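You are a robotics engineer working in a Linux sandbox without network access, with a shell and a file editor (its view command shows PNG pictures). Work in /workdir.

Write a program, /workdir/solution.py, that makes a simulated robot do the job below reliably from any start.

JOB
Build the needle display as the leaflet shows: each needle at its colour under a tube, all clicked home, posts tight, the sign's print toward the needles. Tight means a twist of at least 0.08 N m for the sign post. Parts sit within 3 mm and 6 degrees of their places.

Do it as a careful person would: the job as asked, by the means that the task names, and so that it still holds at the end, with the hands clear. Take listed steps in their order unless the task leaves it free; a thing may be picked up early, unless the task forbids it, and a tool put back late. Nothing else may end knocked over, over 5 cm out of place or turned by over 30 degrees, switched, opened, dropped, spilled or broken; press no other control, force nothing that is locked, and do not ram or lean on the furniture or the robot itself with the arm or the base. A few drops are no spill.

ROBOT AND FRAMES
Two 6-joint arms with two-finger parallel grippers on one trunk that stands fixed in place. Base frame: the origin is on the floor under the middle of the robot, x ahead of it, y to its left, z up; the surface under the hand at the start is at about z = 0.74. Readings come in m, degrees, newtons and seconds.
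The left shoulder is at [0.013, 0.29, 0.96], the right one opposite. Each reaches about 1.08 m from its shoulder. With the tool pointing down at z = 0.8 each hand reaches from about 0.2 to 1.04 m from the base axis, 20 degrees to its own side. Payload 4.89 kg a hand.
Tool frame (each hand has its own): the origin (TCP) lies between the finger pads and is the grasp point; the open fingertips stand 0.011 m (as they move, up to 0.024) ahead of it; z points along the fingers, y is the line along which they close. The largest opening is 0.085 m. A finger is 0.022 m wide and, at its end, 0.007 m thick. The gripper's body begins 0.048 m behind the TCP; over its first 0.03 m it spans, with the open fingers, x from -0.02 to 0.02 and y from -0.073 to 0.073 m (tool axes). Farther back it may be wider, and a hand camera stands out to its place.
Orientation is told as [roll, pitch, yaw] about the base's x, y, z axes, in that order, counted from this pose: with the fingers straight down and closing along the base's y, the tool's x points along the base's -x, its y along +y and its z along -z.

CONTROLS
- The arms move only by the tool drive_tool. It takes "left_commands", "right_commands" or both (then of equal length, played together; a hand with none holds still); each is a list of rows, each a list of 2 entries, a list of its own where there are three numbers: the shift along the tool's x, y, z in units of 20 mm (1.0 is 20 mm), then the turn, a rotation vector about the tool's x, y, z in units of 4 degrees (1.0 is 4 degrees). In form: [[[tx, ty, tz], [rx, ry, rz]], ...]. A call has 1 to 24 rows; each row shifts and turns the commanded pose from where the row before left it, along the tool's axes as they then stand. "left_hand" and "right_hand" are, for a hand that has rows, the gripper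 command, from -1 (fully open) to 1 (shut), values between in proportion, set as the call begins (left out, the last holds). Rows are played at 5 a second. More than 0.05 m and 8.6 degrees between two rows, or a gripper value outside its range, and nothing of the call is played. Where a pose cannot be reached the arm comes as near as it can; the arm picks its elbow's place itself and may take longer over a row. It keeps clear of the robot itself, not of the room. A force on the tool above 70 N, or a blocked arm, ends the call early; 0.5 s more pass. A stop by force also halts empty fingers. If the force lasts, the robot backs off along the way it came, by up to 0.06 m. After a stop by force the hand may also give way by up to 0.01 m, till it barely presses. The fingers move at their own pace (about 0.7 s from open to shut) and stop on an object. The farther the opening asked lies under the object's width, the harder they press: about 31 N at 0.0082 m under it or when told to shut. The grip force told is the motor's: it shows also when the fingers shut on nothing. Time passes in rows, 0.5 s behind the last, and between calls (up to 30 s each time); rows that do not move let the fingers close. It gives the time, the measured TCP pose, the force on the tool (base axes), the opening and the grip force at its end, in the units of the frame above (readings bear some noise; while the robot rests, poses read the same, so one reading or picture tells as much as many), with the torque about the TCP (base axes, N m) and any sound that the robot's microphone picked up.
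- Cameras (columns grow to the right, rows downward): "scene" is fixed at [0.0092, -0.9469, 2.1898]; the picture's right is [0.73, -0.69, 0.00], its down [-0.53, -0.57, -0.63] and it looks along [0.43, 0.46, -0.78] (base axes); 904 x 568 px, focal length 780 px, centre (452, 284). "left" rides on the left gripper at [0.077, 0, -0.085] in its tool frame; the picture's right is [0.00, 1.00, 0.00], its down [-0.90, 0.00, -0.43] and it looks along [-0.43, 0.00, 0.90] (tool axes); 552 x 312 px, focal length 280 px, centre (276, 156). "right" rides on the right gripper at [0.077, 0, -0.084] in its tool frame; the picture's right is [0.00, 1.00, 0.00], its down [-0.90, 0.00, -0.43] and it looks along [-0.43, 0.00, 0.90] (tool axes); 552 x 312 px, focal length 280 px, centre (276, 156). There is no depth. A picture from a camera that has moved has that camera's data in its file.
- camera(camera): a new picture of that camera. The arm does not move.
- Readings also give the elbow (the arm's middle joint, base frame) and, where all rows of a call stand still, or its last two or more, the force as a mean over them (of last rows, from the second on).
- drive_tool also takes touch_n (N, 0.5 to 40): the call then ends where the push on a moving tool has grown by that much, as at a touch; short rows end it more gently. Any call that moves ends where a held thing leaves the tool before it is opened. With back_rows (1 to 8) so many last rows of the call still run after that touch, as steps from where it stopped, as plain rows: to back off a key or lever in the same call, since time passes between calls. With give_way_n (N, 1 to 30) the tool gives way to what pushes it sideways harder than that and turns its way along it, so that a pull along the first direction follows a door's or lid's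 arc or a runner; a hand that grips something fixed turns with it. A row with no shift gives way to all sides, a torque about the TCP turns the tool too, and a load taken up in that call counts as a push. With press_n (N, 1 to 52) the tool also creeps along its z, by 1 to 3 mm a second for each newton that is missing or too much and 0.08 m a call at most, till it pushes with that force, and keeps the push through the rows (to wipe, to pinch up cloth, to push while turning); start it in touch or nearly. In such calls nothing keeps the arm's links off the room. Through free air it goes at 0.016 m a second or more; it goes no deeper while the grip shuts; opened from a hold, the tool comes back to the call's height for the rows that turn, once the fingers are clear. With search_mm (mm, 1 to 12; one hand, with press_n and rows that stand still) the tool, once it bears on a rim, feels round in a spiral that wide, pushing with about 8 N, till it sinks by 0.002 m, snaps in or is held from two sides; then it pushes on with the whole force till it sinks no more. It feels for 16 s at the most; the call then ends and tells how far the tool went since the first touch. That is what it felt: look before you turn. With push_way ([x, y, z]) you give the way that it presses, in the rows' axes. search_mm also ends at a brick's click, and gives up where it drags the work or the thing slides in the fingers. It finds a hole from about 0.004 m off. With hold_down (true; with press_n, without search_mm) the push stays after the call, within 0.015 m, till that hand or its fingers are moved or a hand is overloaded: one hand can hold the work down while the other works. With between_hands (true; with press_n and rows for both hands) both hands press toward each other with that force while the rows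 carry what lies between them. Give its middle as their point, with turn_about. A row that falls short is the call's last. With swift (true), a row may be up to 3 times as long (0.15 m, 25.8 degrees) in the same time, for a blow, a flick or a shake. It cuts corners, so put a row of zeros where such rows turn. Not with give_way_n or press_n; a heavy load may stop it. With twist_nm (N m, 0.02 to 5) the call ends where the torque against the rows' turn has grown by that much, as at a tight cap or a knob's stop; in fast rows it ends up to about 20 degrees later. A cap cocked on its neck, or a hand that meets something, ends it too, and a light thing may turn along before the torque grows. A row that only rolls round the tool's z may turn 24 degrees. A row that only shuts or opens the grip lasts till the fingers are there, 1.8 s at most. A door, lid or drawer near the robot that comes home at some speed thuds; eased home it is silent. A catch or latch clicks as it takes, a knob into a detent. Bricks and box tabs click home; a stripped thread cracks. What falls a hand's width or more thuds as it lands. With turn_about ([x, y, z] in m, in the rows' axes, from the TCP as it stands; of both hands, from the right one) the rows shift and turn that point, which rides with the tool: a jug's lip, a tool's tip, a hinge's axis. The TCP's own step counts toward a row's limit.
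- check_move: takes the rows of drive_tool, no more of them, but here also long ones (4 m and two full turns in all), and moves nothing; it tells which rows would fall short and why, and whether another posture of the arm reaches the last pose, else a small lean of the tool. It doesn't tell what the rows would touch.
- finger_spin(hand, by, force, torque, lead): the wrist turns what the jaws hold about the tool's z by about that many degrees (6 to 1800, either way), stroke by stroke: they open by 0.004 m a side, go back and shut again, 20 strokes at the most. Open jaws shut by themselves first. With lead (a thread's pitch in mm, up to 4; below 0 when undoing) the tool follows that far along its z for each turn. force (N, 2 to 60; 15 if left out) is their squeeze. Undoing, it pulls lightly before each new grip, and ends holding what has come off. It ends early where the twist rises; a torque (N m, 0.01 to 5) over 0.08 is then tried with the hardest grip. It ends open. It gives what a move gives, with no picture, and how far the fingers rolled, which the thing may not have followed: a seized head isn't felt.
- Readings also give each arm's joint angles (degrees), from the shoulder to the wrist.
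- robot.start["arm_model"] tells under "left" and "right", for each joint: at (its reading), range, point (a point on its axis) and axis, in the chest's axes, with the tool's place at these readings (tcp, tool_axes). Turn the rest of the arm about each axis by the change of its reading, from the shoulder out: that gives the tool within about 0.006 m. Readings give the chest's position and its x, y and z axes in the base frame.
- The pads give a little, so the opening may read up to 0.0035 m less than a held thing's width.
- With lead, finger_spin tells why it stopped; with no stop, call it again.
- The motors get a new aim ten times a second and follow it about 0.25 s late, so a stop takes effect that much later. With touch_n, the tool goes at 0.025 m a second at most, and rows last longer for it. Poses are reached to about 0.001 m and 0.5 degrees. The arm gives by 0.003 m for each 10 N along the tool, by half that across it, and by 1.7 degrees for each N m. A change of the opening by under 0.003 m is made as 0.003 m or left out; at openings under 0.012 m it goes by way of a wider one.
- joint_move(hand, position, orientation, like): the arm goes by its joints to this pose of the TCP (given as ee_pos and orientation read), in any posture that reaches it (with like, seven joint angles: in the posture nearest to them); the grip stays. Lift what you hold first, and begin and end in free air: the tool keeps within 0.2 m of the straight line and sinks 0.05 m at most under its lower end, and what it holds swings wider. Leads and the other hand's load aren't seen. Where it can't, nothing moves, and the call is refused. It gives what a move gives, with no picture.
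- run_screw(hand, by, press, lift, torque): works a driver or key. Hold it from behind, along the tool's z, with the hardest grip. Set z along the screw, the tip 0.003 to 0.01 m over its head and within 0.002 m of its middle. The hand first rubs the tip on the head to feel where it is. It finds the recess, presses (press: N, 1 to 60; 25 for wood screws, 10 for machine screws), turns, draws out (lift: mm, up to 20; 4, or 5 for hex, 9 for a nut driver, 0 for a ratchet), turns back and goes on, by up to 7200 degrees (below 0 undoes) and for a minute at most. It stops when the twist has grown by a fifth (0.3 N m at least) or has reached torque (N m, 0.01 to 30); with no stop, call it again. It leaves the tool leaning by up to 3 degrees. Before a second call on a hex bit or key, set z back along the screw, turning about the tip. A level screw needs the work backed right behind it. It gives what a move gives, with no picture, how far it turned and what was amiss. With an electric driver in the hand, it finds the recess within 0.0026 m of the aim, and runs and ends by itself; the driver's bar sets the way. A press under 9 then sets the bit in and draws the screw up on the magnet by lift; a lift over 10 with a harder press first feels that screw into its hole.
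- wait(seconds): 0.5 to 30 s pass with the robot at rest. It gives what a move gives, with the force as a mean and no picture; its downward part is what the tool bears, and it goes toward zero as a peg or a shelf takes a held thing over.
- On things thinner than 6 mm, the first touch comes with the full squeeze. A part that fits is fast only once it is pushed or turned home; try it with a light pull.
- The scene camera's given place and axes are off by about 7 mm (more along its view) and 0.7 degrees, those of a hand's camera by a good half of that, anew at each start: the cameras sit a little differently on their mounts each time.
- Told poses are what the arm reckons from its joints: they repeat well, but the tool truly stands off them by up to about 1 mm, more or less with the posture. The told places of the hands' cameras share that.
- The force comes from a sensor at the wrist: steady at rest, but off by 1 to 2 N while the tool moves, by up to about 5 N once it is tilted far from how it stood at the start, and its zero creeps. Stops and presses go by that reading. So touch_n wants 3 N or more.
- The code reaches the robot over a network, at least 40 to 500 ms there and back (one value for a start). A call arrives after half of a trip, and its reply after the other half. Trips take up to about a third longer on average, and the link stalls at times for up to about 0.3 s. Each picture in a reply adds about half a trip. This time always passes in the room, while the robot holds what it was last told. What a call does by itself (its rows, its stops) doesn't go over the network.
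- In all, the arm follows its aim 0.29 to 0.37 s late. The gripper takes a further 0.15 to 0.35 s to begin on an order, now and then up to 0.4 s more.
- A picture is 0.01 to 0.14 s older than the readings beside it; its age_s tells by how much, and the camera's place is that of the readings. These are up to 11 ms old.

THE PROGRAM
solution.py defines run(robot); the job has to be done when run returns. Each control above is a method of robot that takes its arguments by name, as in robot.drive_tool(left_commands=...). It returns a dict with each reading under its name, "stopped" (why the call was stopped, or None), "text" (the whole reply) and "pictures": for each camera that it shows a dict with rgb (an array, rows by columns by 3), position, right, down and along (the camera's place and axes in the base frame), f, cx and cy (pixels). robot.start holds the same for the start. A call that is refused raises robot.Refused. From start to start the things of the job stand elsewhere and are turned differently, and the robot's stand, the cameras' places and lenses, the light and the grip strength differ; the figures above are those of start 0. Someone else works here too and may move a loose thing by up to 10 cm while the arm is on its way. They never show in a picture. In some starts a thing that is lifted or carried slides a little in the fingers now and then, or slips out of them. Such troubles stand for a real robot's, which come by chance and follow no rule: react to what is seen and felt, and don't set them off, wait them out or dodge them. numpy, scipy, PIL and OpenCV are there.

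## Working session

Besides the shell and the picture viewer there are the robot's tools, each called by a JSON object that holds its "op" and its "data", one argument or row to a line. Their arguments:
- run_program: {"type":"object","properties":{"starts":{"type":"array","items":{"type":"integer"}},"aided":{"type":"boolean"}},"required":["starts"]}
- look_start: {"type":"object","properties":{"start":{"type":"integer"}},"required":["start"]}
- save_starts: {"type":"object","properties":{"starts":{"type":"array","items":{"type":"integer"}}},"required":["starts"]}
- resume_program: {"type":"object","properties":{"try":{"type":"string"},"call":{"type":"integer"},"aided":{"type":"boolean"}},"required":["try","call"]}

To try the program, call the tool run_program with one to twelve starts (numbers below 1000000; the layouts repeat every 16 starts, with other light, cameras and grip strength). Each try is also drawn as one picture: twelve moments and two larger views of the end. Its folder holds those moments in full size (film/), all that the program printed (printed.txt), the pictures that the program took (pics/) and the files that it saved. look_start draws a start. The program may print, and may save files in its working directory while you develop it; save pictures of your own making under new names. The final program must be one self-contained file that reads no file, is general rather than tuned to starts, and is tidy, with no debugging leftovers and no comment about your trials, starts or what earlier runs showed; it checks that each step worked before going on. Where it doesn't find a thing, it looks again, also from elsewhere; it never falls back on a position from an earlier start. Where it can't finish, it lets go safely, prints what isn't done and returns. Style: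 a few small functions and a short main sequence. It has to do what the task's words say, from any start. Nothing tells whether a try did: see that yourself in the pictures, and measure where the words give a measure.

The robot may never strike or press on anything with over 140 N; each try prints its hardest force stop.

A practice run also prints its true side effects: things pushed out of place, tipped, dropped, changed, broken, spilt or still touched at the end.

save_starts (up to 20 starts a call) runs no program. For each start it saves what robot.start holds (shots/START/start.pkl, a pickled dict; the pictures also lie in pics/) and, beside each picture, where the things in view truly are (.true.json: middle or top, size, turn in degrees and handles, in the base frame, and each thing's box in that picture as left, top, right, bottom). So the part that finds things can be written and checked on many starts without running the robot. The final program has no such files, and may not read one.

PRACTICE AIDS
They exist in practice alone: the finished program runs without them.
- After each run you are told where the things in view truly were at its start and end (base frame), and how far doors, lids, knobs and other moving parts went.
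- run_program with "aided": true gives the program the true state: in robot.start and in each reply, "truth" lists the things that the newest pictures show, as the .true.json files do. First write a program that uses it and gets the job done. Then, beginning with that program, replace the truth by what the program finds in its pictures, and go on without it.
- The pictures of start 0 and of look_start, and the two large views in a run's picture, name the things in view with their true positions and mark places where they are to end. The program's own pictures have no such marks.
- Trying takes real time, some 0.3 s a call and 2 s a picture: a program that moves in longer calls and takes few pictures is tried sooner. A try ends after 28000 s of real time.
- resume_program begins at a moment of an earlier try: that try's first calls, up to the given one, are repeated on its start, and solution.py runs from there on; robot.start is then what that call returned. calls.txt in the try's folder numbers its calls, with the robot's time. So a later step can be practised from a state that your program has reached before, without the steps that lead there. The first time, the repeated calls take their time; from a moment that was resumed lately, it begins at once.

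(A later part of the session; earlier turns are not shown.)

View /workdir/view/a.png

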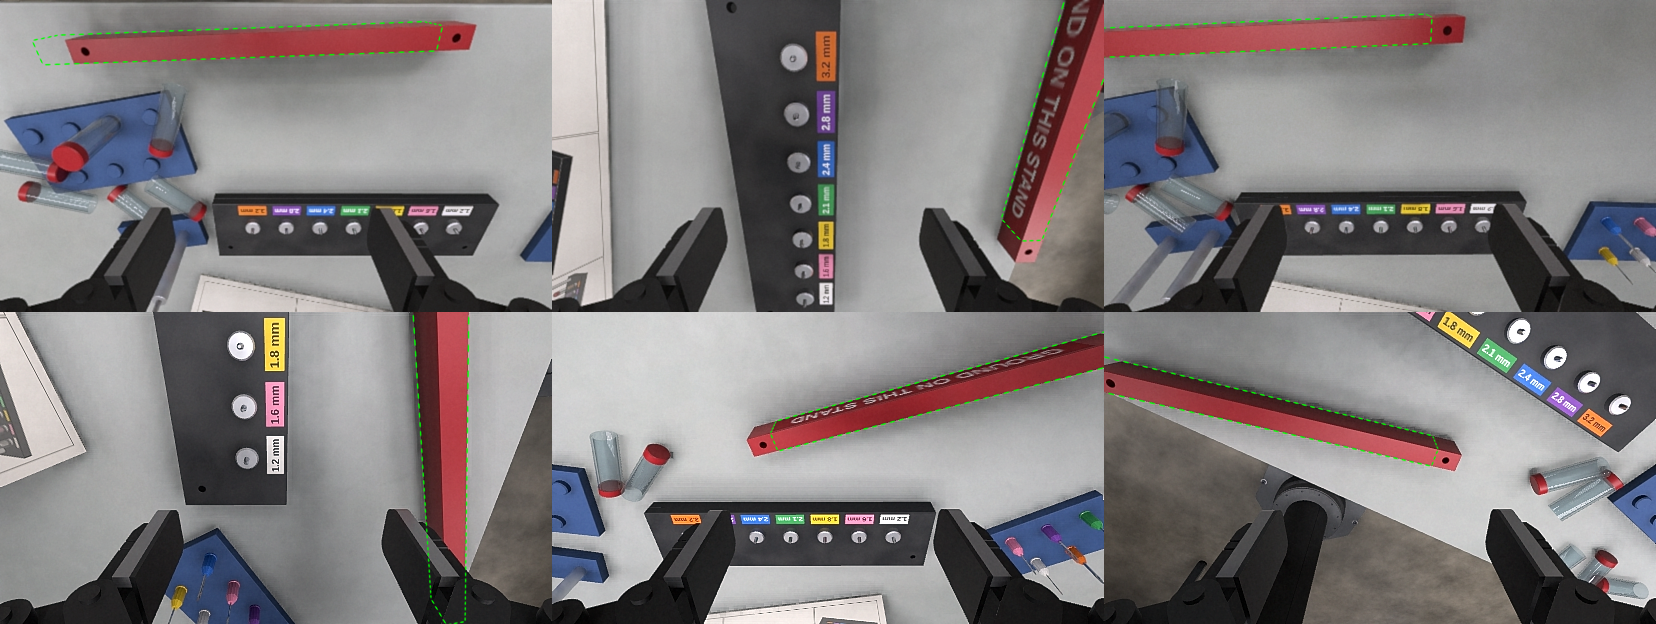

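```bash
cd /workdir; wc -l src/*.py; cat src/a_core.py src/b_arm.py src/c_shapes.py
```

```text
   70 src/a_core.py
   83 src/b_arm.py
   95 src/c_shapes.py
  134 src/d_view.py
   96 src/e_base.py
  141 src/f_find.py
  619 total
"""Builds the needle display: needles, cover tubes, sign posts and the sign, in the leaflet's order."""
import itertools

import cv2
import numpy as np
from scipy import ndimage
from scipy.optimize import least_squares
from scipy.spatial.transform import Rotation

# Lengths are in metres, angles in degrees, forces in newtons.
TABLE = 0.74
UP = np.array([0.0, 0.0, 1.0])
DOWN = np.diag([-1.0, 1.0, -1.0, 1.0])      # the tool's pose with the fingers straight down


class Trouble(Exception):
    """A step did not work out."""


# ---------------------------------------------------------------- poses

def unit(v):
    return v / np.linalg.norm(v, axis=-1, keepdims=True)


def shift(*offset):
    pose = np.eye(4)
    pose[:3, 3] = np.ravel(offset)
    return pose


def turn(axes, angles):
    pose = np.eye(4)
    pose[:3, :3] = Rotation.from_euler(axes, angles, degrees=True).as_matrix()
    return pose


def spin(vector):
    pose = np.eye(4)
    pose[:3, :3] = Rotation.from_rotvec(vector).as_matrix()
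    return pose


def along(foot, axis):
    """A frame at foot whose z is axis and whose y is level."""
    x, y, z = unit(np.asarray(axis, float))
    return shift(foot) @ turn('yz', [np.degrees(np.arccos(np.clip(z, -1, 1))), np.degrees(np.arctan2(y, x))])


def apply(pose, points):
    return np.asarray(points) @ pose[:3, :3].T + pose[:3, 3]


def inverse(pose):
    return np.linalg.inv(pose)


def apart(a, b):
    """The distance and the angle between two poses."""
    angle = Rotation.from_matrix(a[:3, :3].T @ b[:3, :3]).magnitude()
    return np.linalg.norm(a[:3, 3] - b[:3, 3]), np.degrees(angle)


def line(a, b, step=0.04, step_angle=8.0):
    """Evenly spaced poses from a (left out) to b."""
    distance, angle = apart(a, b)
    count = max(1, int(np.ceil(max(distance / step, angle / step_angle))))
    vector = Rotation.from_matrix(a[:3, :3].T @ b[:3, :3]).as_rotvec()
    return [shift((b - a)[:3, 3] * t) @ a @ spin(vector * t) for t in np.arange(1, count + 1) / count]


# ---------------------------------------------------------------- the arms

SHOULDER = np.array([0.06, -0.42, 0.96])    # of the right arm; the left arm is its mirror image
UPPER_ARM, FOREARM, SIDE_STEP, WRIST, HAND = 0.425, 0.392, 0.134, 0.1, 0.242
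JOINT_LOW = np.array([-100, -60, 16, -55, 22, -170])
JOINT_HIGH = np.array([100, 105, 155, 200, 158, 170])
FULL_OPENING = 0.0852


class Arm:
    """One arm with its gripper and its hand camera."""

    def __init__(self, robot, side):
        self.robot, self.side = robot, side
        self.mirror = np.diag([1.0, 1.0 if side == 'right' else -1.0, 1.0, 1.0])
        self.camera_error, self.grey = np.zeros(6), None
        self.held = None
        self.read(robot.start)

    def read(self, reply):
        self.reply = reply
        self.pose = shift(reply[self.side + '_ee_pos']) @ turn('xyz', reply[self.side + '_orientation']) @ DOWN
        self.opening = reply[self.side + '_finger_gap']
        self.force = np.array(reply[self.side + '_wrist_force'])
        return reply

    def joints(self, pose):
        """The joint angles for a tool pose, elbow up; None where it is out of comfortable reach."""
        x, _, z, tcp = (self.mirror @ pose)[:3].T
        centre = tcp - HAND * z - SHOULDER
        pan = np.arctan2(centre[1], centre[0]) - np.arcsin(min(1.0, SIDE_STEP / np.hypot(*centre[:2])))
        out, across = np.array([np.cos(pan), np.sin(pan), 0]), np.array([-np.sin(pan), np.cos(pan), 0])
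        link = unit(np.cross(z, across))
        radius, height = (centre - WRIST * link) @ out, centre[2] - WRIST * link[2]
        bend = np.arccos(np.clip((radius ** 2 + height ** 2 - UPPER_ARM ** 2 - FOREARM ** 2)
                                 / (2 * UPPER_ARM * FOREARM), -1, 1))
        lift = np.arctan2(radius, height) - np.arctan2(FOREARM * np.sin(bend), UPPER_ARM + FOREARM * np.cos(bend))
        angles = np.degrees([pan, lift, bend, lift + bend + np.arctan2(link[2], link @ out),
                             np.arccos(z @ across), np.arctan2(np.cross(x, link) @ z, -link @ x)])
        return angles if np.all((JOINT_LOW < angles) & (angles < JOINT_HIGH)) else None

    def skeleton(self, angles):
        """The tool pose and the chain of points from the elbow to the wrist for these joint angles."""
        pan, lift, bend, pitch, swing, roll = angles
        frames = [shift(SHOULDER) @ turn('yz', [lift, pan]) @ shift(0, 0, UPPER_ARM)]
        frames.append(frames[-1] @ turn('y', bend) @ shift(0, 0, FOREARM))
        frames.append(frames[-1] @ turn('y', -pitch) @ shift(0, SIDE_STEP, 0))
        frames.append(frames[-1] @ shift(WRIST, 0, 0))
        tool = frames[-1] @ turn('x', 90 - swing) @ DOWN @ turn('z', roll) @ shift(0, 0, HAND)
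        return self.mirror @ tool @ self.mirror, np.array([(self.mirror @ f)[:3, 3] for f in frames])

    def drive(self, poses, opening=None, **options):
        """Plays a path of tool poses; stops at the first call that ends early."""
        steps = [inverse(a) @ b for a, b in zip([self.pose] + poses, poses)]
        rows = [[list(s[:3, 3] / 0.02), list(Rotation.from_matrix(s[:3, :3]).as_rotvec(degrees=True) / 4)]
                for s in steps]
        if opening is not None:
            options[self.side + '_hand'] = float(np.clip(1 - 2 * opening / FULL_OPENING, -1, 1))
        for first in range(0, len(rows), 24):
            reply = self.read(self.robot.drive_tool(**{self.side + '_commands': rows[first:first + 24]}, **options))
            if reply['stopped']:
                break
        return reply

    def move(self, pose, step=0.04, **options):
        return self.drive(line(self.pose, pose, step), **options)

    def settle(self, pose, within=0.0005):
        """Moves to a pose and corrects what the joints fall short."""
        for _ in range(4):
            self.move(pose, 0.015)
            distance, angle = apart(self.pose, pose)
            if distance < within and angle < 0.4:
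                break

    def grip(self, opening):
        return self.drive([self.pose], opening)

    def look(self):
        self.shot = self.robot.camera(camera=self.side)
        return View(self.shot['pictures'][self.side], self)



# ---------------------------------------------------------------- shapes

def rim(bottom, top, *half):
    """Points along a prism's edges, each with its stretch of edge and the normals of its two faces."""
    if len(half) == 1:
        angles = np.linspace(0, 2 * np.pi, 16, endpoint=False)
        ring = 1.01 * half[0] * np.stack([np.cos(angles), np.sin(angles), 0 * angles], 1)
    else:
        ring = np.array([[1, -1, 0], [1, 1, 0], [-1, 1, 0], [-1, -1, 0]]) * [*half, 0]
    faces, rows = unit(np.cross(np.roll(ring, -1, 0) - ring, UP)), []
    spacing = max(0.005, max(half) / 20)
    for corner, following, face, before in zip(ring, np.roll(ring, -1, 0), faces, np.roll(faces, 1, 0)):
        for a, b, other in ((corner + bottom * UP, corner + top * UP, before),
                            (corner + bottom * UP, following + bottom * UP, -UP),
                            (corner + top * UP, following + top * UP, UP)):
            count = int(np.ceil(np.linalg.norm(b - a) / spacing))
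            rows += [[a + (b - a) * (i + 0.5) / count, (b - a) / count, face, other] for i in range(count)]
    return np.array(rows).transpose(1, 0, 2)


class Shape:
    """Prisms stacked along z, each (paint, bottom, top, radius) or (paint, bottom, top, half x, half y).

    The first is the one that is easiest to see; its middle is the shape's anchor.
    """

    def __init__(self, *pieces):
        self.pieces = pieces
        self.paint, bottom, top, *half = pieces[0]
        self.anchor, self.half_length, self.radius = (bottom + top) / 2, (top - bottom) / 2, min(half)
        self.rims = [(paint, rim(*size)) for paint, *size in pieces]
        self.points = np.concatenate([points for _, (points, *_) in self.rims])

    def distance(self, points):
        """How far points, given in the shape's frame, are from it; negative inside."""
        nearest = np.inf
        for _, bottom, top, *half in self.pieces:
            flat = np.hypot(points[..., :1], points[..., 1:2]) if len(half) == 1 else np.abs(points[..., :2])
            gaps = np.concatenate([flat - half, np.abs(points[..., 2:] - (bottom + top) / 2) - (top - bottom) / 2], -1)
            nearest = np.minimum(nearest, np.linalg.norm(np.maximum(gaps, 0), axis=-1) + np.minimum(gaps.max(-1), 0))
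        return nearest


COLOURS = ['white', 'pink', 'yellow', 'green', 'blue', 'purple', 'orange']
SHAPES = {colour: Shape((colour, 0, 0.023, 0.006), ('shaft', 0.026, 0.054, 0.0014)) for colour in COLOURS}
SHAPES['tube'] = Shape(('red', 0.0655, 0.075, 0.0122), ('glass', 0, 0.0655, 0.011))
SHAPES['post'] = Shape(('steel', 0.01, 0.104, 0.008), (None, 0, 0.01, 0.003), ('shaft', 0.104, 0.12, 0.003))
SHAPES['sign'] = Shape(('red', 0, 0.034, 0.01, 0.172))
SHAPES['leaflet'] = Shape((None, 0, 0.3, 0.02, 0.215))


class Thing:
    """Something on the table; a needle's kind is its colour."""

    def __init__(self, kind, pose, shape=None):
        self.kind, self.pose, self.shape, self.score = kind, pose, shape or SHAPES[kind], 0.0

    @property
    def anchor(self):
        return apply(self.pose, self.shape.anchor * UP)

    @property
    def standing(self):
        return self.pose[2, 2] > 0.95

    def distance(self, points):
        return self.shape.distance((points - self.pose[:3, 3]) @ self.pose[:3, :3])


def tip_reach(opening):
    """How far the fingertips stand ahead of the TCP."""
    return np.sqrt(0.057 ** 2 - (opening / 2 - 0.005) ** 2) - 0.034


def finger_points(opening):
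    """Points on the surface of the finger on the tool's +y side."""
    profile = np.array([[0, -0.038], [0, 0], [0.007, 0], [0.0135, -0.006], [0.0135, -0.028], [0.03, -0.047]])
    profile = profile + [opening / 2, tip_reach(opening)]
    return np.array([[x, *(a + (b - a) * t)] for a, b in zip(profile, profile[1:])
                     for t in np.linspace(0, 1, int(np.linalg.norm(b - a) / 0.006) + 2)[1:]
                     for x in np.linspace(-0.011, 0.011, 4)])


def hand_spheres(opening):
    """Spheres (x, y, z, radius) in the tool's frame that together cover the gripper and its camera."""
    knuckle = [opening / 2 + 0.021, tip_reach(opening) - 0.055]
    side = [[*point, 0] for point in finger_points(opening)]
    side += [[x, y, z, 0.012] for y, z in np.linspace(knuckle, [0.058, -0.075], 5) for x in (-0.007, 0.007)]
    side += [[0, 0.025, -0.072, 0.024]]
    middle = [[0, 0, -0.072, 0.024], [0.081, 0, -0.1, 0.024], [0.05, 0, -0.11, 0.02],
              [-0.043, 0, -0.095, 0.024], [-0.043, 0, -0.115, 0.024]]
    middle += [[0, 0, z, 0.044] for z in np.arange(-0.11, -0.26, -0.03)]
    return np.concatenate([side, np.array(side) * [1, -1, 1, 1], middle])
```

```bash
cd /workdir; cat src/d_view.py src/e_base.py
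```

```text
# ---------------------------------------------------------------- pictures

# A tint is (red - green, blue - green, lightness) in logarithms, counted from the table's grey.
PAINTS = {'pink': (0.52, 0.25), 'yellow': (0.17, -1.3), 'green': (-0.86, -0.53), 'blue': (-0.69, 0.61),
          'purple': (0.49, 0.82), 'orange': (0.67, -0.82), 'red': (1.1, 0.08), 'board': (-0.24, 0.36),
          'glass': (-0.09, 0.035), 'steel': (-0.03, 0.08), 'white': (0, 0, 0.6), 'shaft': (0, 0, -1.5)}


def likeness(tints, paint):
    """About 1 for this paint, 0 for the table, and less for what differs even more."""
    tint = np.float32(PAINTS[paint])
    return 1 - np.log2(1 + np.linalg.norm(tints[..., :len(tint)] - tint, axis=-1) / np.linalg.norm(tint))


class View:
    """A picture with its camera's geometry, corrected by what the arm has learnt about its camera."""

    def __init__(self, picture, arm):
        self.rgb = picture['rgb'].astype(np.float32)
        if arm.grey is None:
            pixels = self.rgb.reshape(-1, 3)
            arm.grey = np.median(pixels[np.argsort(pixels.sum(1))[len(pixels) * 6 // 10:-len(pixels) // 8]], 0)
        self.rgb /= arm.grey
        red, green, blue = np.log(cv2.GaussianBlur(self.rgb, (0, 0), 0.7) + 0.04).transpose(2, 0, 1)
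        self.tint = np.stack([red - green, blue - green, (red + green + blue) / 3], -1)
        table = (np.abs(self.tint) < [0.06, 0.06, 0.4]).all(-1)
        self.tint -= np.median(self.tint[table], 0) if table.mean() > 0.1 else 0
        self.focal, self.middle = picture['f'], np.array([picture['cx'], picture['cy']])
        self.told = shift(picture['position'])
        self.told[:3, :3] = Rotation.from_matrix(
            np.stack([picture['right'], picture['down'], picture['along']], 1)).as_matrix()
        self.correct(arm.camera_error)
        self.maps, hidden = {}, np.zeros(red.shape, np.uint8)
        for side in (1, -1):
            finger = np.concatenate([finger_points(arm.opening), [[0.02, 0.07, -0.055], [0.02, 0.01, -0.055]]])
            outline = cv2.convexHull(np.int32(self.pixels(apply(arm.pose, finger * [1, side, 1]))))
            cv2.polylines(cv2.fillPoly(hidden, [outline], 1), [outline], True, 1, 10)
        self.tint[hidden > 0] = np.nan

    def correct(self, error):
        self.pose = self.told @ shift(error[:3]) @ spin(error[3:])
        self.eye = self.pose[:3, 3]

    def pixels(self, points):
        local = (np.asarray(points) - self.eye) @ self.pose[:3, :3]
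        return local[..., :2] / np.maximum(local[..., 2:], 1e-3) * self.focal + self.middle

    def at_height(self, pixels, z):
        rays = (np.asarray(pixels, float) - self.middle) / self.focal @ self.pose[:3, :2].T + self.pose[:3, 2]
        return self.eye + rays * (z - self.eye[2]) / np.minimum(rays[..., 2:], -1e-3)

    def sample(self, image, points):
        """The image's values where these points show; nan outside it."""
        pixels = self.pixels(points)
        return ndimage.map_coordinates(image, [pixels[..., 1], pixels[..., 0]], order=1, cval=np.nan)

    def shows(self, points):
        return np.isfinite(self.sample(self.tint[..., 0], np.atleast_2d(points)))

    def likeness(self, paint):
        if paint not in self.maps:
            self.maps[paint] = likeness(self.tint, paint)
        return self.maps[paint]


def contrast(view, paint, edges, poses):
    """For each pose, the summed contrast along a prism's outline, and the length of outline in view."""
    points, stretch, face, other = edges
    eyes = np.einsum('nji,nj->ni', poses[:, :3, :3], view.eye - poses[:, :3, 3])
    facing = [(points * normal).sum(1) - eyes @ normal.T for normal in (face, other)]
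    pose, edge = np.nonzero(facing[0] * facing[1] < 0)
    rays = points[edge] - eyes[pose]
    outward = np.cross(stretch[edge], rays)
    length = np.linalg.norm(outward, axis=1) / (rays * rays).sum(1) * view.focal
    outward = unit(outward * np.sign((outward * (face + other)[edge]).sum(1, keepdims=True)))
    step = outward * np.linalg.norm(rays, axis=1, keepdims=True) * 1.4 / view.focal
    inner, outer = (view.sample(view.likeness(paint), np.einsum('nij,nj->ni', poses[pose, :3, :3], points[edge] + s)
                                + poses[pose, :3, 3]) for s in (-step, step))
    value = np.tanh(2 * (inner - outer))
    seen = np.isfinite(value)
    return [np.bincount(pose[seen], w[seen], len(poses)) for w in (value * length, length)]


def scores(shape, poses, views):
    """How well the shape, in each of these poses, shows in the views: 0 not at all, 1 perfectly."""
    parts = []
    for paint, edges in shape.rims:
        if paint:
            total, length = np.sum([contrast(view, paint, edges, np.asarray(poses)) for view in views], 0)
            parts.append(total / (length + 20))
    return np.mean(parts, 0)


def refine(thing, views, spread, rounds=12):
    """Fits a thing's pose to the views, within about spread (x, y, z, three turns); gives its score."""
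    scatter = np.random.default_rng(0).normal(size=(rounds, 16, 6)) * spread
    for level, steps in enumerate(scatter):
        steps = np.concatenate([steps, -steps]) * 0.8 ** level
        best = np.argsort(scores(thing.shape, nudged(thing, steps), views))[-5:]
        thing.pose = nudged(thing, steps[best].mean(0, keepdims=True))[0]
    thing.score = scores(thing.shape, [thing.pose], views)[0]
    return thing.score


def nudged(thing, steps):
    """The thing's poses after small shifts, and turns about its anchor."""
    poses, turns = np.tile(thing.pose, (len(steps), 1, 1)), Rotation.from_rotvec(steps[:, 3:], True).as_matrix()
    poses[:, :3, :3] = turns @ thing.pose[:3, :3]
    poses[:, :3, 3] = thing.anchor + steps[:, :3] + turns @ (thing.pose[:3, 3] - thing.anchor)
    return poses


def spots(views, paint, radius):
    """The places above the table where several views show a patch of this paint, the clearest first."""
    patches, found = [], []
    for view in views:
        size = 0.6 * radius * view.focal / (view.eye[2] - TABLE)
        image = np.nan_to_num(view.likeness(paint)).clip(-0.5, 1)
        patch = cv2.GaussianBlur(image, (0, 0), size) - cv2.GaussianBlur(image, (0, 0), 2.5 * size)
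        patches.append(patch + 0 * view.tint[..., 0])
    for view, patch in zip(views, patches):
        peaks = np.argwhere((patch > 0.06) & (patch == ndimage.maximum_filter(np.nan_to_num(patch), 7)))
        peaks = peaks[np.argsort(-patch[tuple(peaks.T)])[:40]]
        rays = view.at_height(peaks[:, None, ::-1], TABLE + np.arange(0.004, 0.1, 0.002)[:, None])
        values = np.array([other.sample(image, rays) for other, image in zip(views, patches)])
        strengths = (np.nansum(values, 0) - np.nan_to_num(values).max(0)) / np.isfinite(values).sum(0).clip(2)
        found += [(strength.max(), ray[strength.argmax()]) for strength, ray in zip(strengths, rays)]
    places = np.zeros((0, 3))
    for strength, point in sorted(found, key=lambda spot: -spot[0]):
        if strength > 0.03 and np.all(np.linalg.norm(places - point, axis=1) > 1.3 * radius):
            places = np.vstack([places, point])
    return places


# ---------------------------------------------------------------- the base

# The base's frame lies on its top, in the middle of the row of labels; x points to the collars.
BASE_TOP = TABLE + 0.025
LABELS = {colour: np.array([0.0, 0.042 * (3 - i), 0.0]) for i, colour in enumerate(COLOURS)}
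LABEL_HALF = np.array([0.017, 0.007])
COLLAR_X, HOLE_X, HOLE_Y = 0.023, 0.0645, 0.158
SHAPES['base'] = Shape((None, -0.025, 0, 0.046, 0.175))
SHAPES['collar'] = Shape((None, 0, 0.007, 0.0098), (None, 0.007, 0.016, 0.0021))
COLLARS = {colour: shift(LABELS[colour] + [COLLAR_X, 0, 0]) for colour in COLOURS}


def label_middle(view, middle, angle, colour):
    """The pixel of a label's middle, from the places of its four edges."""
    axes = turn('z', angle)[:3, :2].T
    channel, steps = view.rgb[..., colour.argmax()], np.linspace(0.003, -0.003, 25)
    for k in (0, 1):
        edges = []
        for sign in (1, -1):
            points = (middle + sign * (LABEL_HALF[k] + steps)[:, None, None] * axes[k]
                      + np.linspace(-0.75, 0.75, 21)[:, None] * LABEL_HALF[1 - k] * axes[1 - k])
            profile = view.sample(channel, points).mean(1)
            profile -= (colour.max() + profile[:4].mean()) / 2
            i = np.argmax(profile > 0)
            if i == 0:
                return None
            edges.append(np.interp(0, profile[i - 1:i + 1], steps[i - 1:i + 1]))
        middle = middle + axes[k] * (edges[0] - edges[1]) / 2
    return view.pixels(middle)


def label_candidates(view):
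    """The colours and middle pixels of all patches that have a label's size."""
    vivid, found = 2 * view.rgb.max(2) - view.rgb.min(2), []
    for level in (1.15, 0.95, 0.75, 1.35, 0.6):
        for outline in cv2.findContours(np.uint8(vivid > level), cv2.RETR_LIST, cv2.CHAIN_APPROX_NONE)[0]:
            if len(outline) < 30:
                continue
            flat = np.float32(view.at_height(outline[:, 0], BASE_TOP)[:, :2] * 1000)
            (x, y), (long, short), angle = cv2.minAreaRect(flat)
            if long < short:
                long, short, angle = short, long, angle + 90
            if 30 < long < 38 and 11 < short < 17 and cv2.contourArea(flat) > 0.78 * long * short:
                inside = cv2.fillPoly(np.zeros(vivid.shape, np.uint8), [outline], 1) > 0
                tint = np.median(view.tint[inside], 0)[:2]
                if np.isnan(tint).any():
                    continue
                colour = min(COLOURS, key=lambda name: np.linalg.norm(tint - PAINTS[name][:2]))
                pixel = label_middle(view, np.array([x / 1000, y / 1000, BASE_TOP]), angle,
                                     np.median(view.rgb[inside], 0))
                if pixel is not None and all(np.linalg.norm(pixel - other) > 5 for _, other in found):
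                    found.append((colour, pixel))
    return found


def rough_base(view, labels):
    """The base's frame from two or more labels of one view."""
    names = sorted(labels, key=COLOURS.index)
    places = view.at_height([labels[name] for name in names], BASE_TOP)
    x, y, _ = places[0] - places[-1]
    heading = turn('z', np.degrees(np.arctan2(-x, y)))
    return shift(np.mean(places - apply(heading, [LABELS[name] for name in names]), 0)) @ heading


def find_labels(view):
    """The pixels of the base's labels by colour: the largest set of candidates that fits the row."""
    candidates, best = label_candidates(view), {}
    for pair in map(dict, itertools.combinations(candidates, 2)):
        if len(pair) == 2:
            base = rough_base(view, pair)
            fitting = {colour: pixel for colour, pixel in candidates if np.linalg.norm(
                view.at_height(pixel, BASE_TOP) - apply(base, LABELS[colour])) < 0.008}
            best = max(best, fitting, key=len)
    return best if len(best) > 1 else {}


def calibrate(views):
    """The camera's mounting error and the base's frame that explain the labels in all views."""
    sightings = [(view, labels) for view, labels in ((v, find_labels(v)) for v in views) if labels]
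    if len(sightings) < 3:
        raise Trouble('the labels on the base are not in view')
    rough = rough_base(*max(sightings, key=lambda s: len(s[1])))

    def misfit(x):
        base, errors = rough @ shift(x[6:9]) @ spin(x[9] * UP), [x[:3] / 0.04, x[3:6] / 0.08, x[8:9] / 0.004]
        for view, labels in sightings:
            view.correct(x[:6])
            errors += [view.pixels(apply(base, LABELS[name])) - pixel for name, pixel in labels.items()]
        return np.concatenate(errors)

    fit = least_squares(misfit, np.zeros(10), x_scale=0.01, loss='soft_l1', f_scale=0.4)
    if np.abs(fit.fun).mean() > 0.4:
        raise Trouble('the views of the base do not agree')
    return fit.x[:6], rough @ shift(fit.x[6:9]) @ spin(fit.x[9] * UP)
```

```bash
cd /workdir; cat src/f_find.py; cat off.py t9.py; cat exp/common.py; cat build.sh
```

```text
# ---------------------------------------------------------------- finding the things

CELL = 0.0025
GRID = np.stack([*np.mgrid[0.45:1.2:CELL, -0.8:0.8:CELL], np.full((300, 640), TABLE + 0.012)], -1)
AIMS = np.array([np.eye(4)] + [turn('yz', [90, yaw]) for yaw in range(0, 360, 10)])
LEAST_SCORE = 0.22


def best_views(views, point, count=4):
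    near = sorted((view for view in views if view.shows(point)), key=lambda view: np.linalg.norm(view.eye - point))
    return near[:count]


def rest(rod):
    """Sets a rod that stands, or lies level, exactly onto the nearest surface; tells if it did."""
    foot, axis = rod.pose[:3, 3], rod.pose[:3, 2]
    if rod.standing:
        heights, axis = TABLE + np.array([0.005] if rod.kind == 'post' else [0, 0.012]), UP
    elif abs(axis[2]) < 0.08:
        heights, axis = TABLE + np.array([0, 0.012, 0.025]) + rod.shape.radius, axis * [1, 1, 0]
    else:
        return False
    misses = np.abs(heights - (foot[2] if rod.standing else rod.anchor[2]) + 0.001)
    if misses.min() < 0.006:
        rod.pose = along([*foot[:2], heights[misses.argmin()]], axis)
    return misses.min() < 0.006


def slide(thing, views, axis, reach):
    """Moves a thing along one of its axes to where it fits the views best."""
    poses = [thing.pose @ shift(step * np.eye(3)[axis]) for step in np.linspace(-reach, reach, 41)]
    fits = scores(thing.shape, poses, views)
    thing.pose, thing.score = poses[fits.argmax()], fits.max()


def fit_rod(kind, spot, views):
    """The needle, tube or post that best fits the views with its anchor near this spot."""
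    shape, views = SHAPES[kind], best_views(views, spot)
    aims = shift(spot) @ AIMS @ shift(-shape.anchor * UP)
    rod = Thing(kind, aims[scores(shape, aims, views[:3]).argmax()])
    slide(rod, views[:3], 2, shape.half_length)
    if rod.score > LEAST_SCORE / 3:
        refine(rod, views, [0.002] * 3 + [0 if rod.standing else 5] * 3, 14)
        if rest(rod):
            refine(rod, views, [0.001, 0.001, 0, 0, 0, 0 if rod.standing else 1], 8)
    return rod


def right_colour(rod, views):
    tints = [[view.sample(view.tint[..., k], rod.anchor[None])[0] for k in range(2)]
             for view in best_views(views, rod.anchor)]
    tint = np.median(tints or [[0, 0]], 0)
    return rod.kind == min(COLOURS + ['red', 'board'], key=lambda name: np.linalg.norm(tint - PAINTS[name][:2]))


def find_rods(views, kind, others):
    """All things of a kind that the views show, and that don't run into the others."""
    shape, found = SHAPES[kind], []

    def free(points, room):
        return np.min([other.distance(points) for other in others + found], 0) > room

    places = spots(views, shape.paint, shape.radius)
    rods = [fit_rod(kind, spot, views) for spot in places[free(places, 0.003)][:2 if kind in COLOURS[1:] else 12]]
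    for rod in sorted(rods, key=lambda rod: -rod.score):
        if rod.score > LEAST_SCORE and free(rod.anchor, 0.5 * shape.radius) and (
                kind not in COLOURS or right_colour(rod, views)):
            found.append(rod)
    return found


def from_above(views):
    """The mean tint that the views show at each place of the table; nan where fewer than two show it."""
    total, count = np.zeros(GRID.shape), np.zeros(GRID.shape)
    for view in views:
        near = np.linalg.norm(GRID - view.eye, axis=-1) < 0.55
        tint = np.stack([view.sample(view.tint[..., k], GRID[near]) for k in range(3)], -1)
        total[near] += np.nan_to_num(tint)
        count[near] += np.isfinite(tint)
    return total / np.where(count < 2, np.nan, count)


def patches(plan, paint, least_area):
    """The places that make up each large patch of a paint in the view from above."""
    labels, count = ndimage.label(ndimage.binary_opening(likeness(plan, paint) > 0.4))
    found = [GRID[labels == k + 1] for k in range(count)]
    return [np.float32(places[:, :2]) for places in found if len(places) * CELL ** 2 > least_area]


def find_boards(plan):
    boards = []
    for places in patches(plan, 'board', 0.0015):
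        middle, size, angle = cv2.minAreaRect(places)
        pose, half = shift(*middle, TABLE) @ turn('z', angle), np.array(size) / 2
        boards.append(Thing('board', pose, Shape((None, 0, 0.013, *half))))
        if half.min() > 0.04:
            boards.append(Thing('studs', pose, Shape((None, 0, 0.019, *half - 0.013))))
    return boards


def fit_sign(sign, views):
    refine(sign, views, [0.003, 0.003, 0, 0, 0, 0.8])
    slide(sign, views, 1, 0.04)
    refine(sign, views, [0.001, 0.001, 0, 0, 0, 0.2])
    return sign


def find_sign(plan, views):
    """The sign, upright or on its side, as a list of one or none."""
    found = []
    for places in patches(plan, 'red', 0.003):
        dx, dy, x, y = cv2.fitLine(places, cv2.DIST_L1, 0, 1e-5, 1e-4)[:, 0]
        middle = shift(x, y, TABLE) @ turn('z', np.degrees(np.arctan2(-dx, dy)))
        for stance in (np.eye(4), shift(-0.017, 0, 0.01) @ turn('y', 90)):
            found.append(fit_sign(Thing('sign', middle @ stance), best_views(views, middle[:3, 3], 6)))
    return [sign for sign in sorted(found, key=lambda sign: -sign.score)[:1] if sign.score > 2 * LEAST_SCORE]


def print_share(sign, side, views):
    """The share of a face of the sign that is not red; nan if no view faces it."""
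    points = apply(sign.pose, [[0.01 * side, y, z] for y in np.arange(-0.12, 0.12, 0.002) for z in (0.014, 0.017, 0.02)])
    facing = [view for view in views if side * unit(view.eye - sign.anchor) @ sign.pose[:3, 0] > 0.25]
    values = np.concatenate([[np.nan]] + [view.sample(view.likeness('red'), points) for view in facing])
    return np.mean(values[np.isfinite(values)] < 0.35) if np.isfinite(values).sum() > 150 else np.nan


def find_leaflet(plan):
    """The leaflet, from its lower edge: the longest straight step from grey to white."""
    light, best = np.float32(np.where(plan[..., 2] > -0.3, plan[..., 2] + 3 * plan[..., 0], np.nan)), (0,)
    for yaw in range(-40, 41):
        matrix = cv2.getRotationMatrix2D((320, 220), -yaw, 1)
        turned = cv2.warpAffine(light, matrix, light.shape[::-1], borderValue=np.nan)
        step = np.nan_to_num(np.roll(turned, -3, 0) - np.roll(turned, 3, 0)).clip(-0.2, 0.2)
        edge = cv2.blur(step, (int(0.42 / CELL), 1), borderType=cv2.BORDER_CONSTANT)
        row, column = np.unravel_index(edge.argmax(), edge.shape)
        best = max(best, (edge.max(), yaw, *cv2.invertAffineTransform(matrix) @ [column, row, 1]))
    _, yaw, column, row = best
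    foot = shift(*GRID[0, 0, :2] + CELL * np.array([row, column]), TABLE) @ turn('z', yaw)
    return Thing('leaflet', foot @ turn('y', 18) @ shift(0.02, 0, 0))
"""offline helpers"""
import pickle,json,glob,types,numpy as np,cv2
def raw_views(s,side):
    """all pictures of this arm in order: list of dict(rgb,position,...)"""
    out=[]
    for f in sorted(glob.glob(f'sv/{s}/pics/*_{side}.json'))[1:]:
        j=json.load(open(f)); j['rgb']=cv2.imread(f[:-5]+'.png')[...,::-1].copy(); out.append(j)
    return out
def truth(s): return pickle.load(open(f'sv/{s}/cal.pkl','rb'))['truth']
def all_truth(s):
    T=list(truth(s))
    for f in sorted(glob.glob(f'sv/{s}/[nt]*.pkl')):
        for t in pickle.load(open(f,'rb'))['truth'] or []:
            if not any(t['name']==u['name'] and np.linalg.norm(np.subtract(t['centre'],u['centre']))<.004 for u in T): T.append(t)
    return T
def load_src(g):
    for f in sorted(glob.glob('src/*.py')): exec(compile(open(f).read(),f,'exec'),g)
def fake_arm(g,side,err=None): return types.SimpleNamespace(side=side,grey=None,opening=.085,camera_error=np.zeros(6) if err is None else err,pose=None)
def mkview(g,p,arm):
    T=np.eye(4); T[:3,:3]=np.stack([p['right'],p['down'],p['along']],1); T[:3,3]=p['position']
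    C=np.eye(4); C[:3,:3]=np.array([[0,1,0],[-.9014,0,-.4329],[-.4329,0,.9014]]).T; C[:3,3]=[.077,0,-.085]
    arm.pose=T@np.linalg.inv(C); return g['View'](p,arm)
def views_of(g,s,side):
    err,base=pickle.load(open('sv/cal.pkl','rb'))[s,side]; arm=fake_arm(g,side,err)
    return [mkview(g,p,arm) for p in raw_views(s,side)],base
def draw(g,v,things,scale=2):
    im=cv2.resize(np.clip(v.rgb*170,0,255).astype(np.uint8)[...,::-1],None,fx=scale,fy=scale,interpolation=cv2.INTER_CUBIC)
    for t in things:
        e=g['apply'](np.linalg.inv(t.pose),v.eye)
        for paint,(p,st,a,b) in t.shape.rims:
            m=((p-e)*a).sum(1)*((p-e)*b).sum(1)<0
            for q,d in zip(p[m],st[m]):
                u=(v.pixels(g['apply'](t.pose,[q-d*.25,q+d*.25]))+.5)*scale-.5
                if np.abs(u).max()<4000: cv2.line(im,tuple(np.int32(u[0]*8)),tuple(np.int32(u[1]*8)),(0,255,0),1,cv2.LINE_AA,3)
    return im
def sheet(out,ims,cols):
    while len(ims)%cols: ims.append(np.zeros_like(ims[0]))
    cv2.imwrite(out,np.vstack([np.hstack(ims[i:i+cols]) for i in range(0,len(ims),cols)]))
from off import *
G=globals(); load_src(G)
import time,sys
LEAST_SCORE=0.2
fmt=lambda d:str(np.round(d,1).tolist()).replace(' ','') if np.linalg.norm(d)<8 else '(-)'
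ims=[]; out={}
for s in map(int,sys.argv[1:]):
    VR,base=views_of(G,s,'right'); VL,_=views_of(G,s,'left'); T=all_truth(s); t0=time.time()
    plan=from_above(VR+VL); t1=time.time()
    B=find_boards(plan); Lf=find_leaflet(plan); sign=find_sign(plan,VL); t2=time.time()
    others=[Thing('base',base@shift(.036,0,0)),Lf,sign]+B+[Thing('collar',base@c) for c in COLLARS.values()]
    ts=[t for t in T if 'sign' in t['name']][0]
    sh=[print_share(sign,k,VL+VR) for k in (-1,1)]
    print(s,'sign %.2f'%sign.score,fmt(1000*(sign.anchor-ts['centre'])),round(np.degrees(np.arctan2(sign.pose[1,0],sign.pose[0,0]))-90-ts['yaw'],1),np.round(sh,2),'t',round(t1-t0,1),round(t2-t1,1))
    ALL=[]
    for kinds,V,word,hc in ((['tube'],VR,'tube',.0375),(['post'],VR,'sign post',.06),(COLOURS,VL,'needle',.027)):
        t0=time.time(); o=[]
        for k in kinds:
            F=find_rods(V,k,[o_ for o_ in others if o_.kind!='studs']+ALL); ALL+=F
            for r in F:
                c=apply(r.pose,[0,0,hc]); d=min((c-t['centre'] for t in T if word in t['name'] and (k not in COLOURS or k in t['name'])),key=np.linalg.norm)*1000
                o.append((k[:2] if k in COLOURS else '')+'%.2f'%r.score+fmt(d))
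        print('  ',word,round(time.time()-t0,1),' '.join(o))
    out[s]=[(t.kind,t.pose,t.shape.pieces) for t in others+ALL]
    ims.append(draw(G,VR[-1],others+ALL,1.5))
pickle.dump(out,open('sv/world%s.pkl'%sys.argv[1],'wb'))

import pickle
def brief(tag,a,r=None):
    r=r or a.reply
    extra=[l for l in r['text'].split('\n') if not l.startswith(('left','right','chest','t:','stopped'))]
    print(tag,'t',r['t'],np.round(a.pose[:3,3],4),r[a.side+'_orientation'],'F',a.force,'T',r[a.side+'_wrist_torque'],'gap',a.opening,r[a.side+'_grip_force'],'|',(r['stopped'] or '').split(';')[0].replace('stopped in ','').replace('the force on the tool changed by as much as was asked','TOUCH'),extra)
def snap(a,name):
    v=a.look(); v.truth=a.shot.get('truth'); pickle.dump(dict(rgb=v.rgb.astype(np.uint8),pose=v.pose,told=v.told,tool=v.tool,opening=v.opening,f=v.focal,truth=v.truth,side=a.side),open(name+'.pkl','wb')); return v
def truth(a,word):
    return [t for t in a.shot.get('truth') or [] if word in t['name']]
def tp(a,word):
    for t in truth(a,word): print('   TRUE',t['name'],t['centre'],t['yaw'],t['tilt'])
def jtravel(a,pose,**kw):
    q0,q1=a.joints(a.pose),a.joints(pose)
    assert q1 is not None,'unreachable'
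    if q0 is None: return a.move(pose,**kw)
    n=1
    while True:
        P=[a.skeleton(q0+(q1-q0)*t)[0] for t in np.arange(1,n+1)/n]
        if all(d<0.045 and g<8.3 for d,g in (apart(x,y) for x,y in zip([a.pose]+P,P))): break
        n+=1
    return a.drive(P,**kw)
def grasp(h,lean,ahead=0.015): return shift(0,0,h)@turn('y',-lean)@DOWN@shift(0,0,-ahead)
def calib(a):
    s=1 if a.side=='left' else -1
    jtravel(a,shift(0.76,-0.05+0.08*s,0.96)@DOWN); v=a.look(); b=rough_base(v,find_labels(v)); views=[v]
    c=apply(b,[0,0.085*s,0])
    for yaw,lean,h in ((-90,0,0.13),(0,20,0.10),(90,0,0.13)):
        jtravel(a,shift(c+[0,0,h])@turn('z',yaw)@turn('y',-lean)@DOWN@shift(-0.02,0,0)); views.append(a.look())
    a.camera_error,a.base,n,e=calibrate(views)
    print(a.side,np.round(a.camera_error,5),np.round(a.base[:3,3],5),np.degrees(np.arctan2(a.base[1,0],a.base[0,0])),n,e)
#!/bin/bash
# usage: ./build.sh [experiment.py]
cd /workdir; cat src/*.py $1 > solution.py; python3 -c "import ast;ast.parse(open('solution.py').read())" && wc -l solution.py
```

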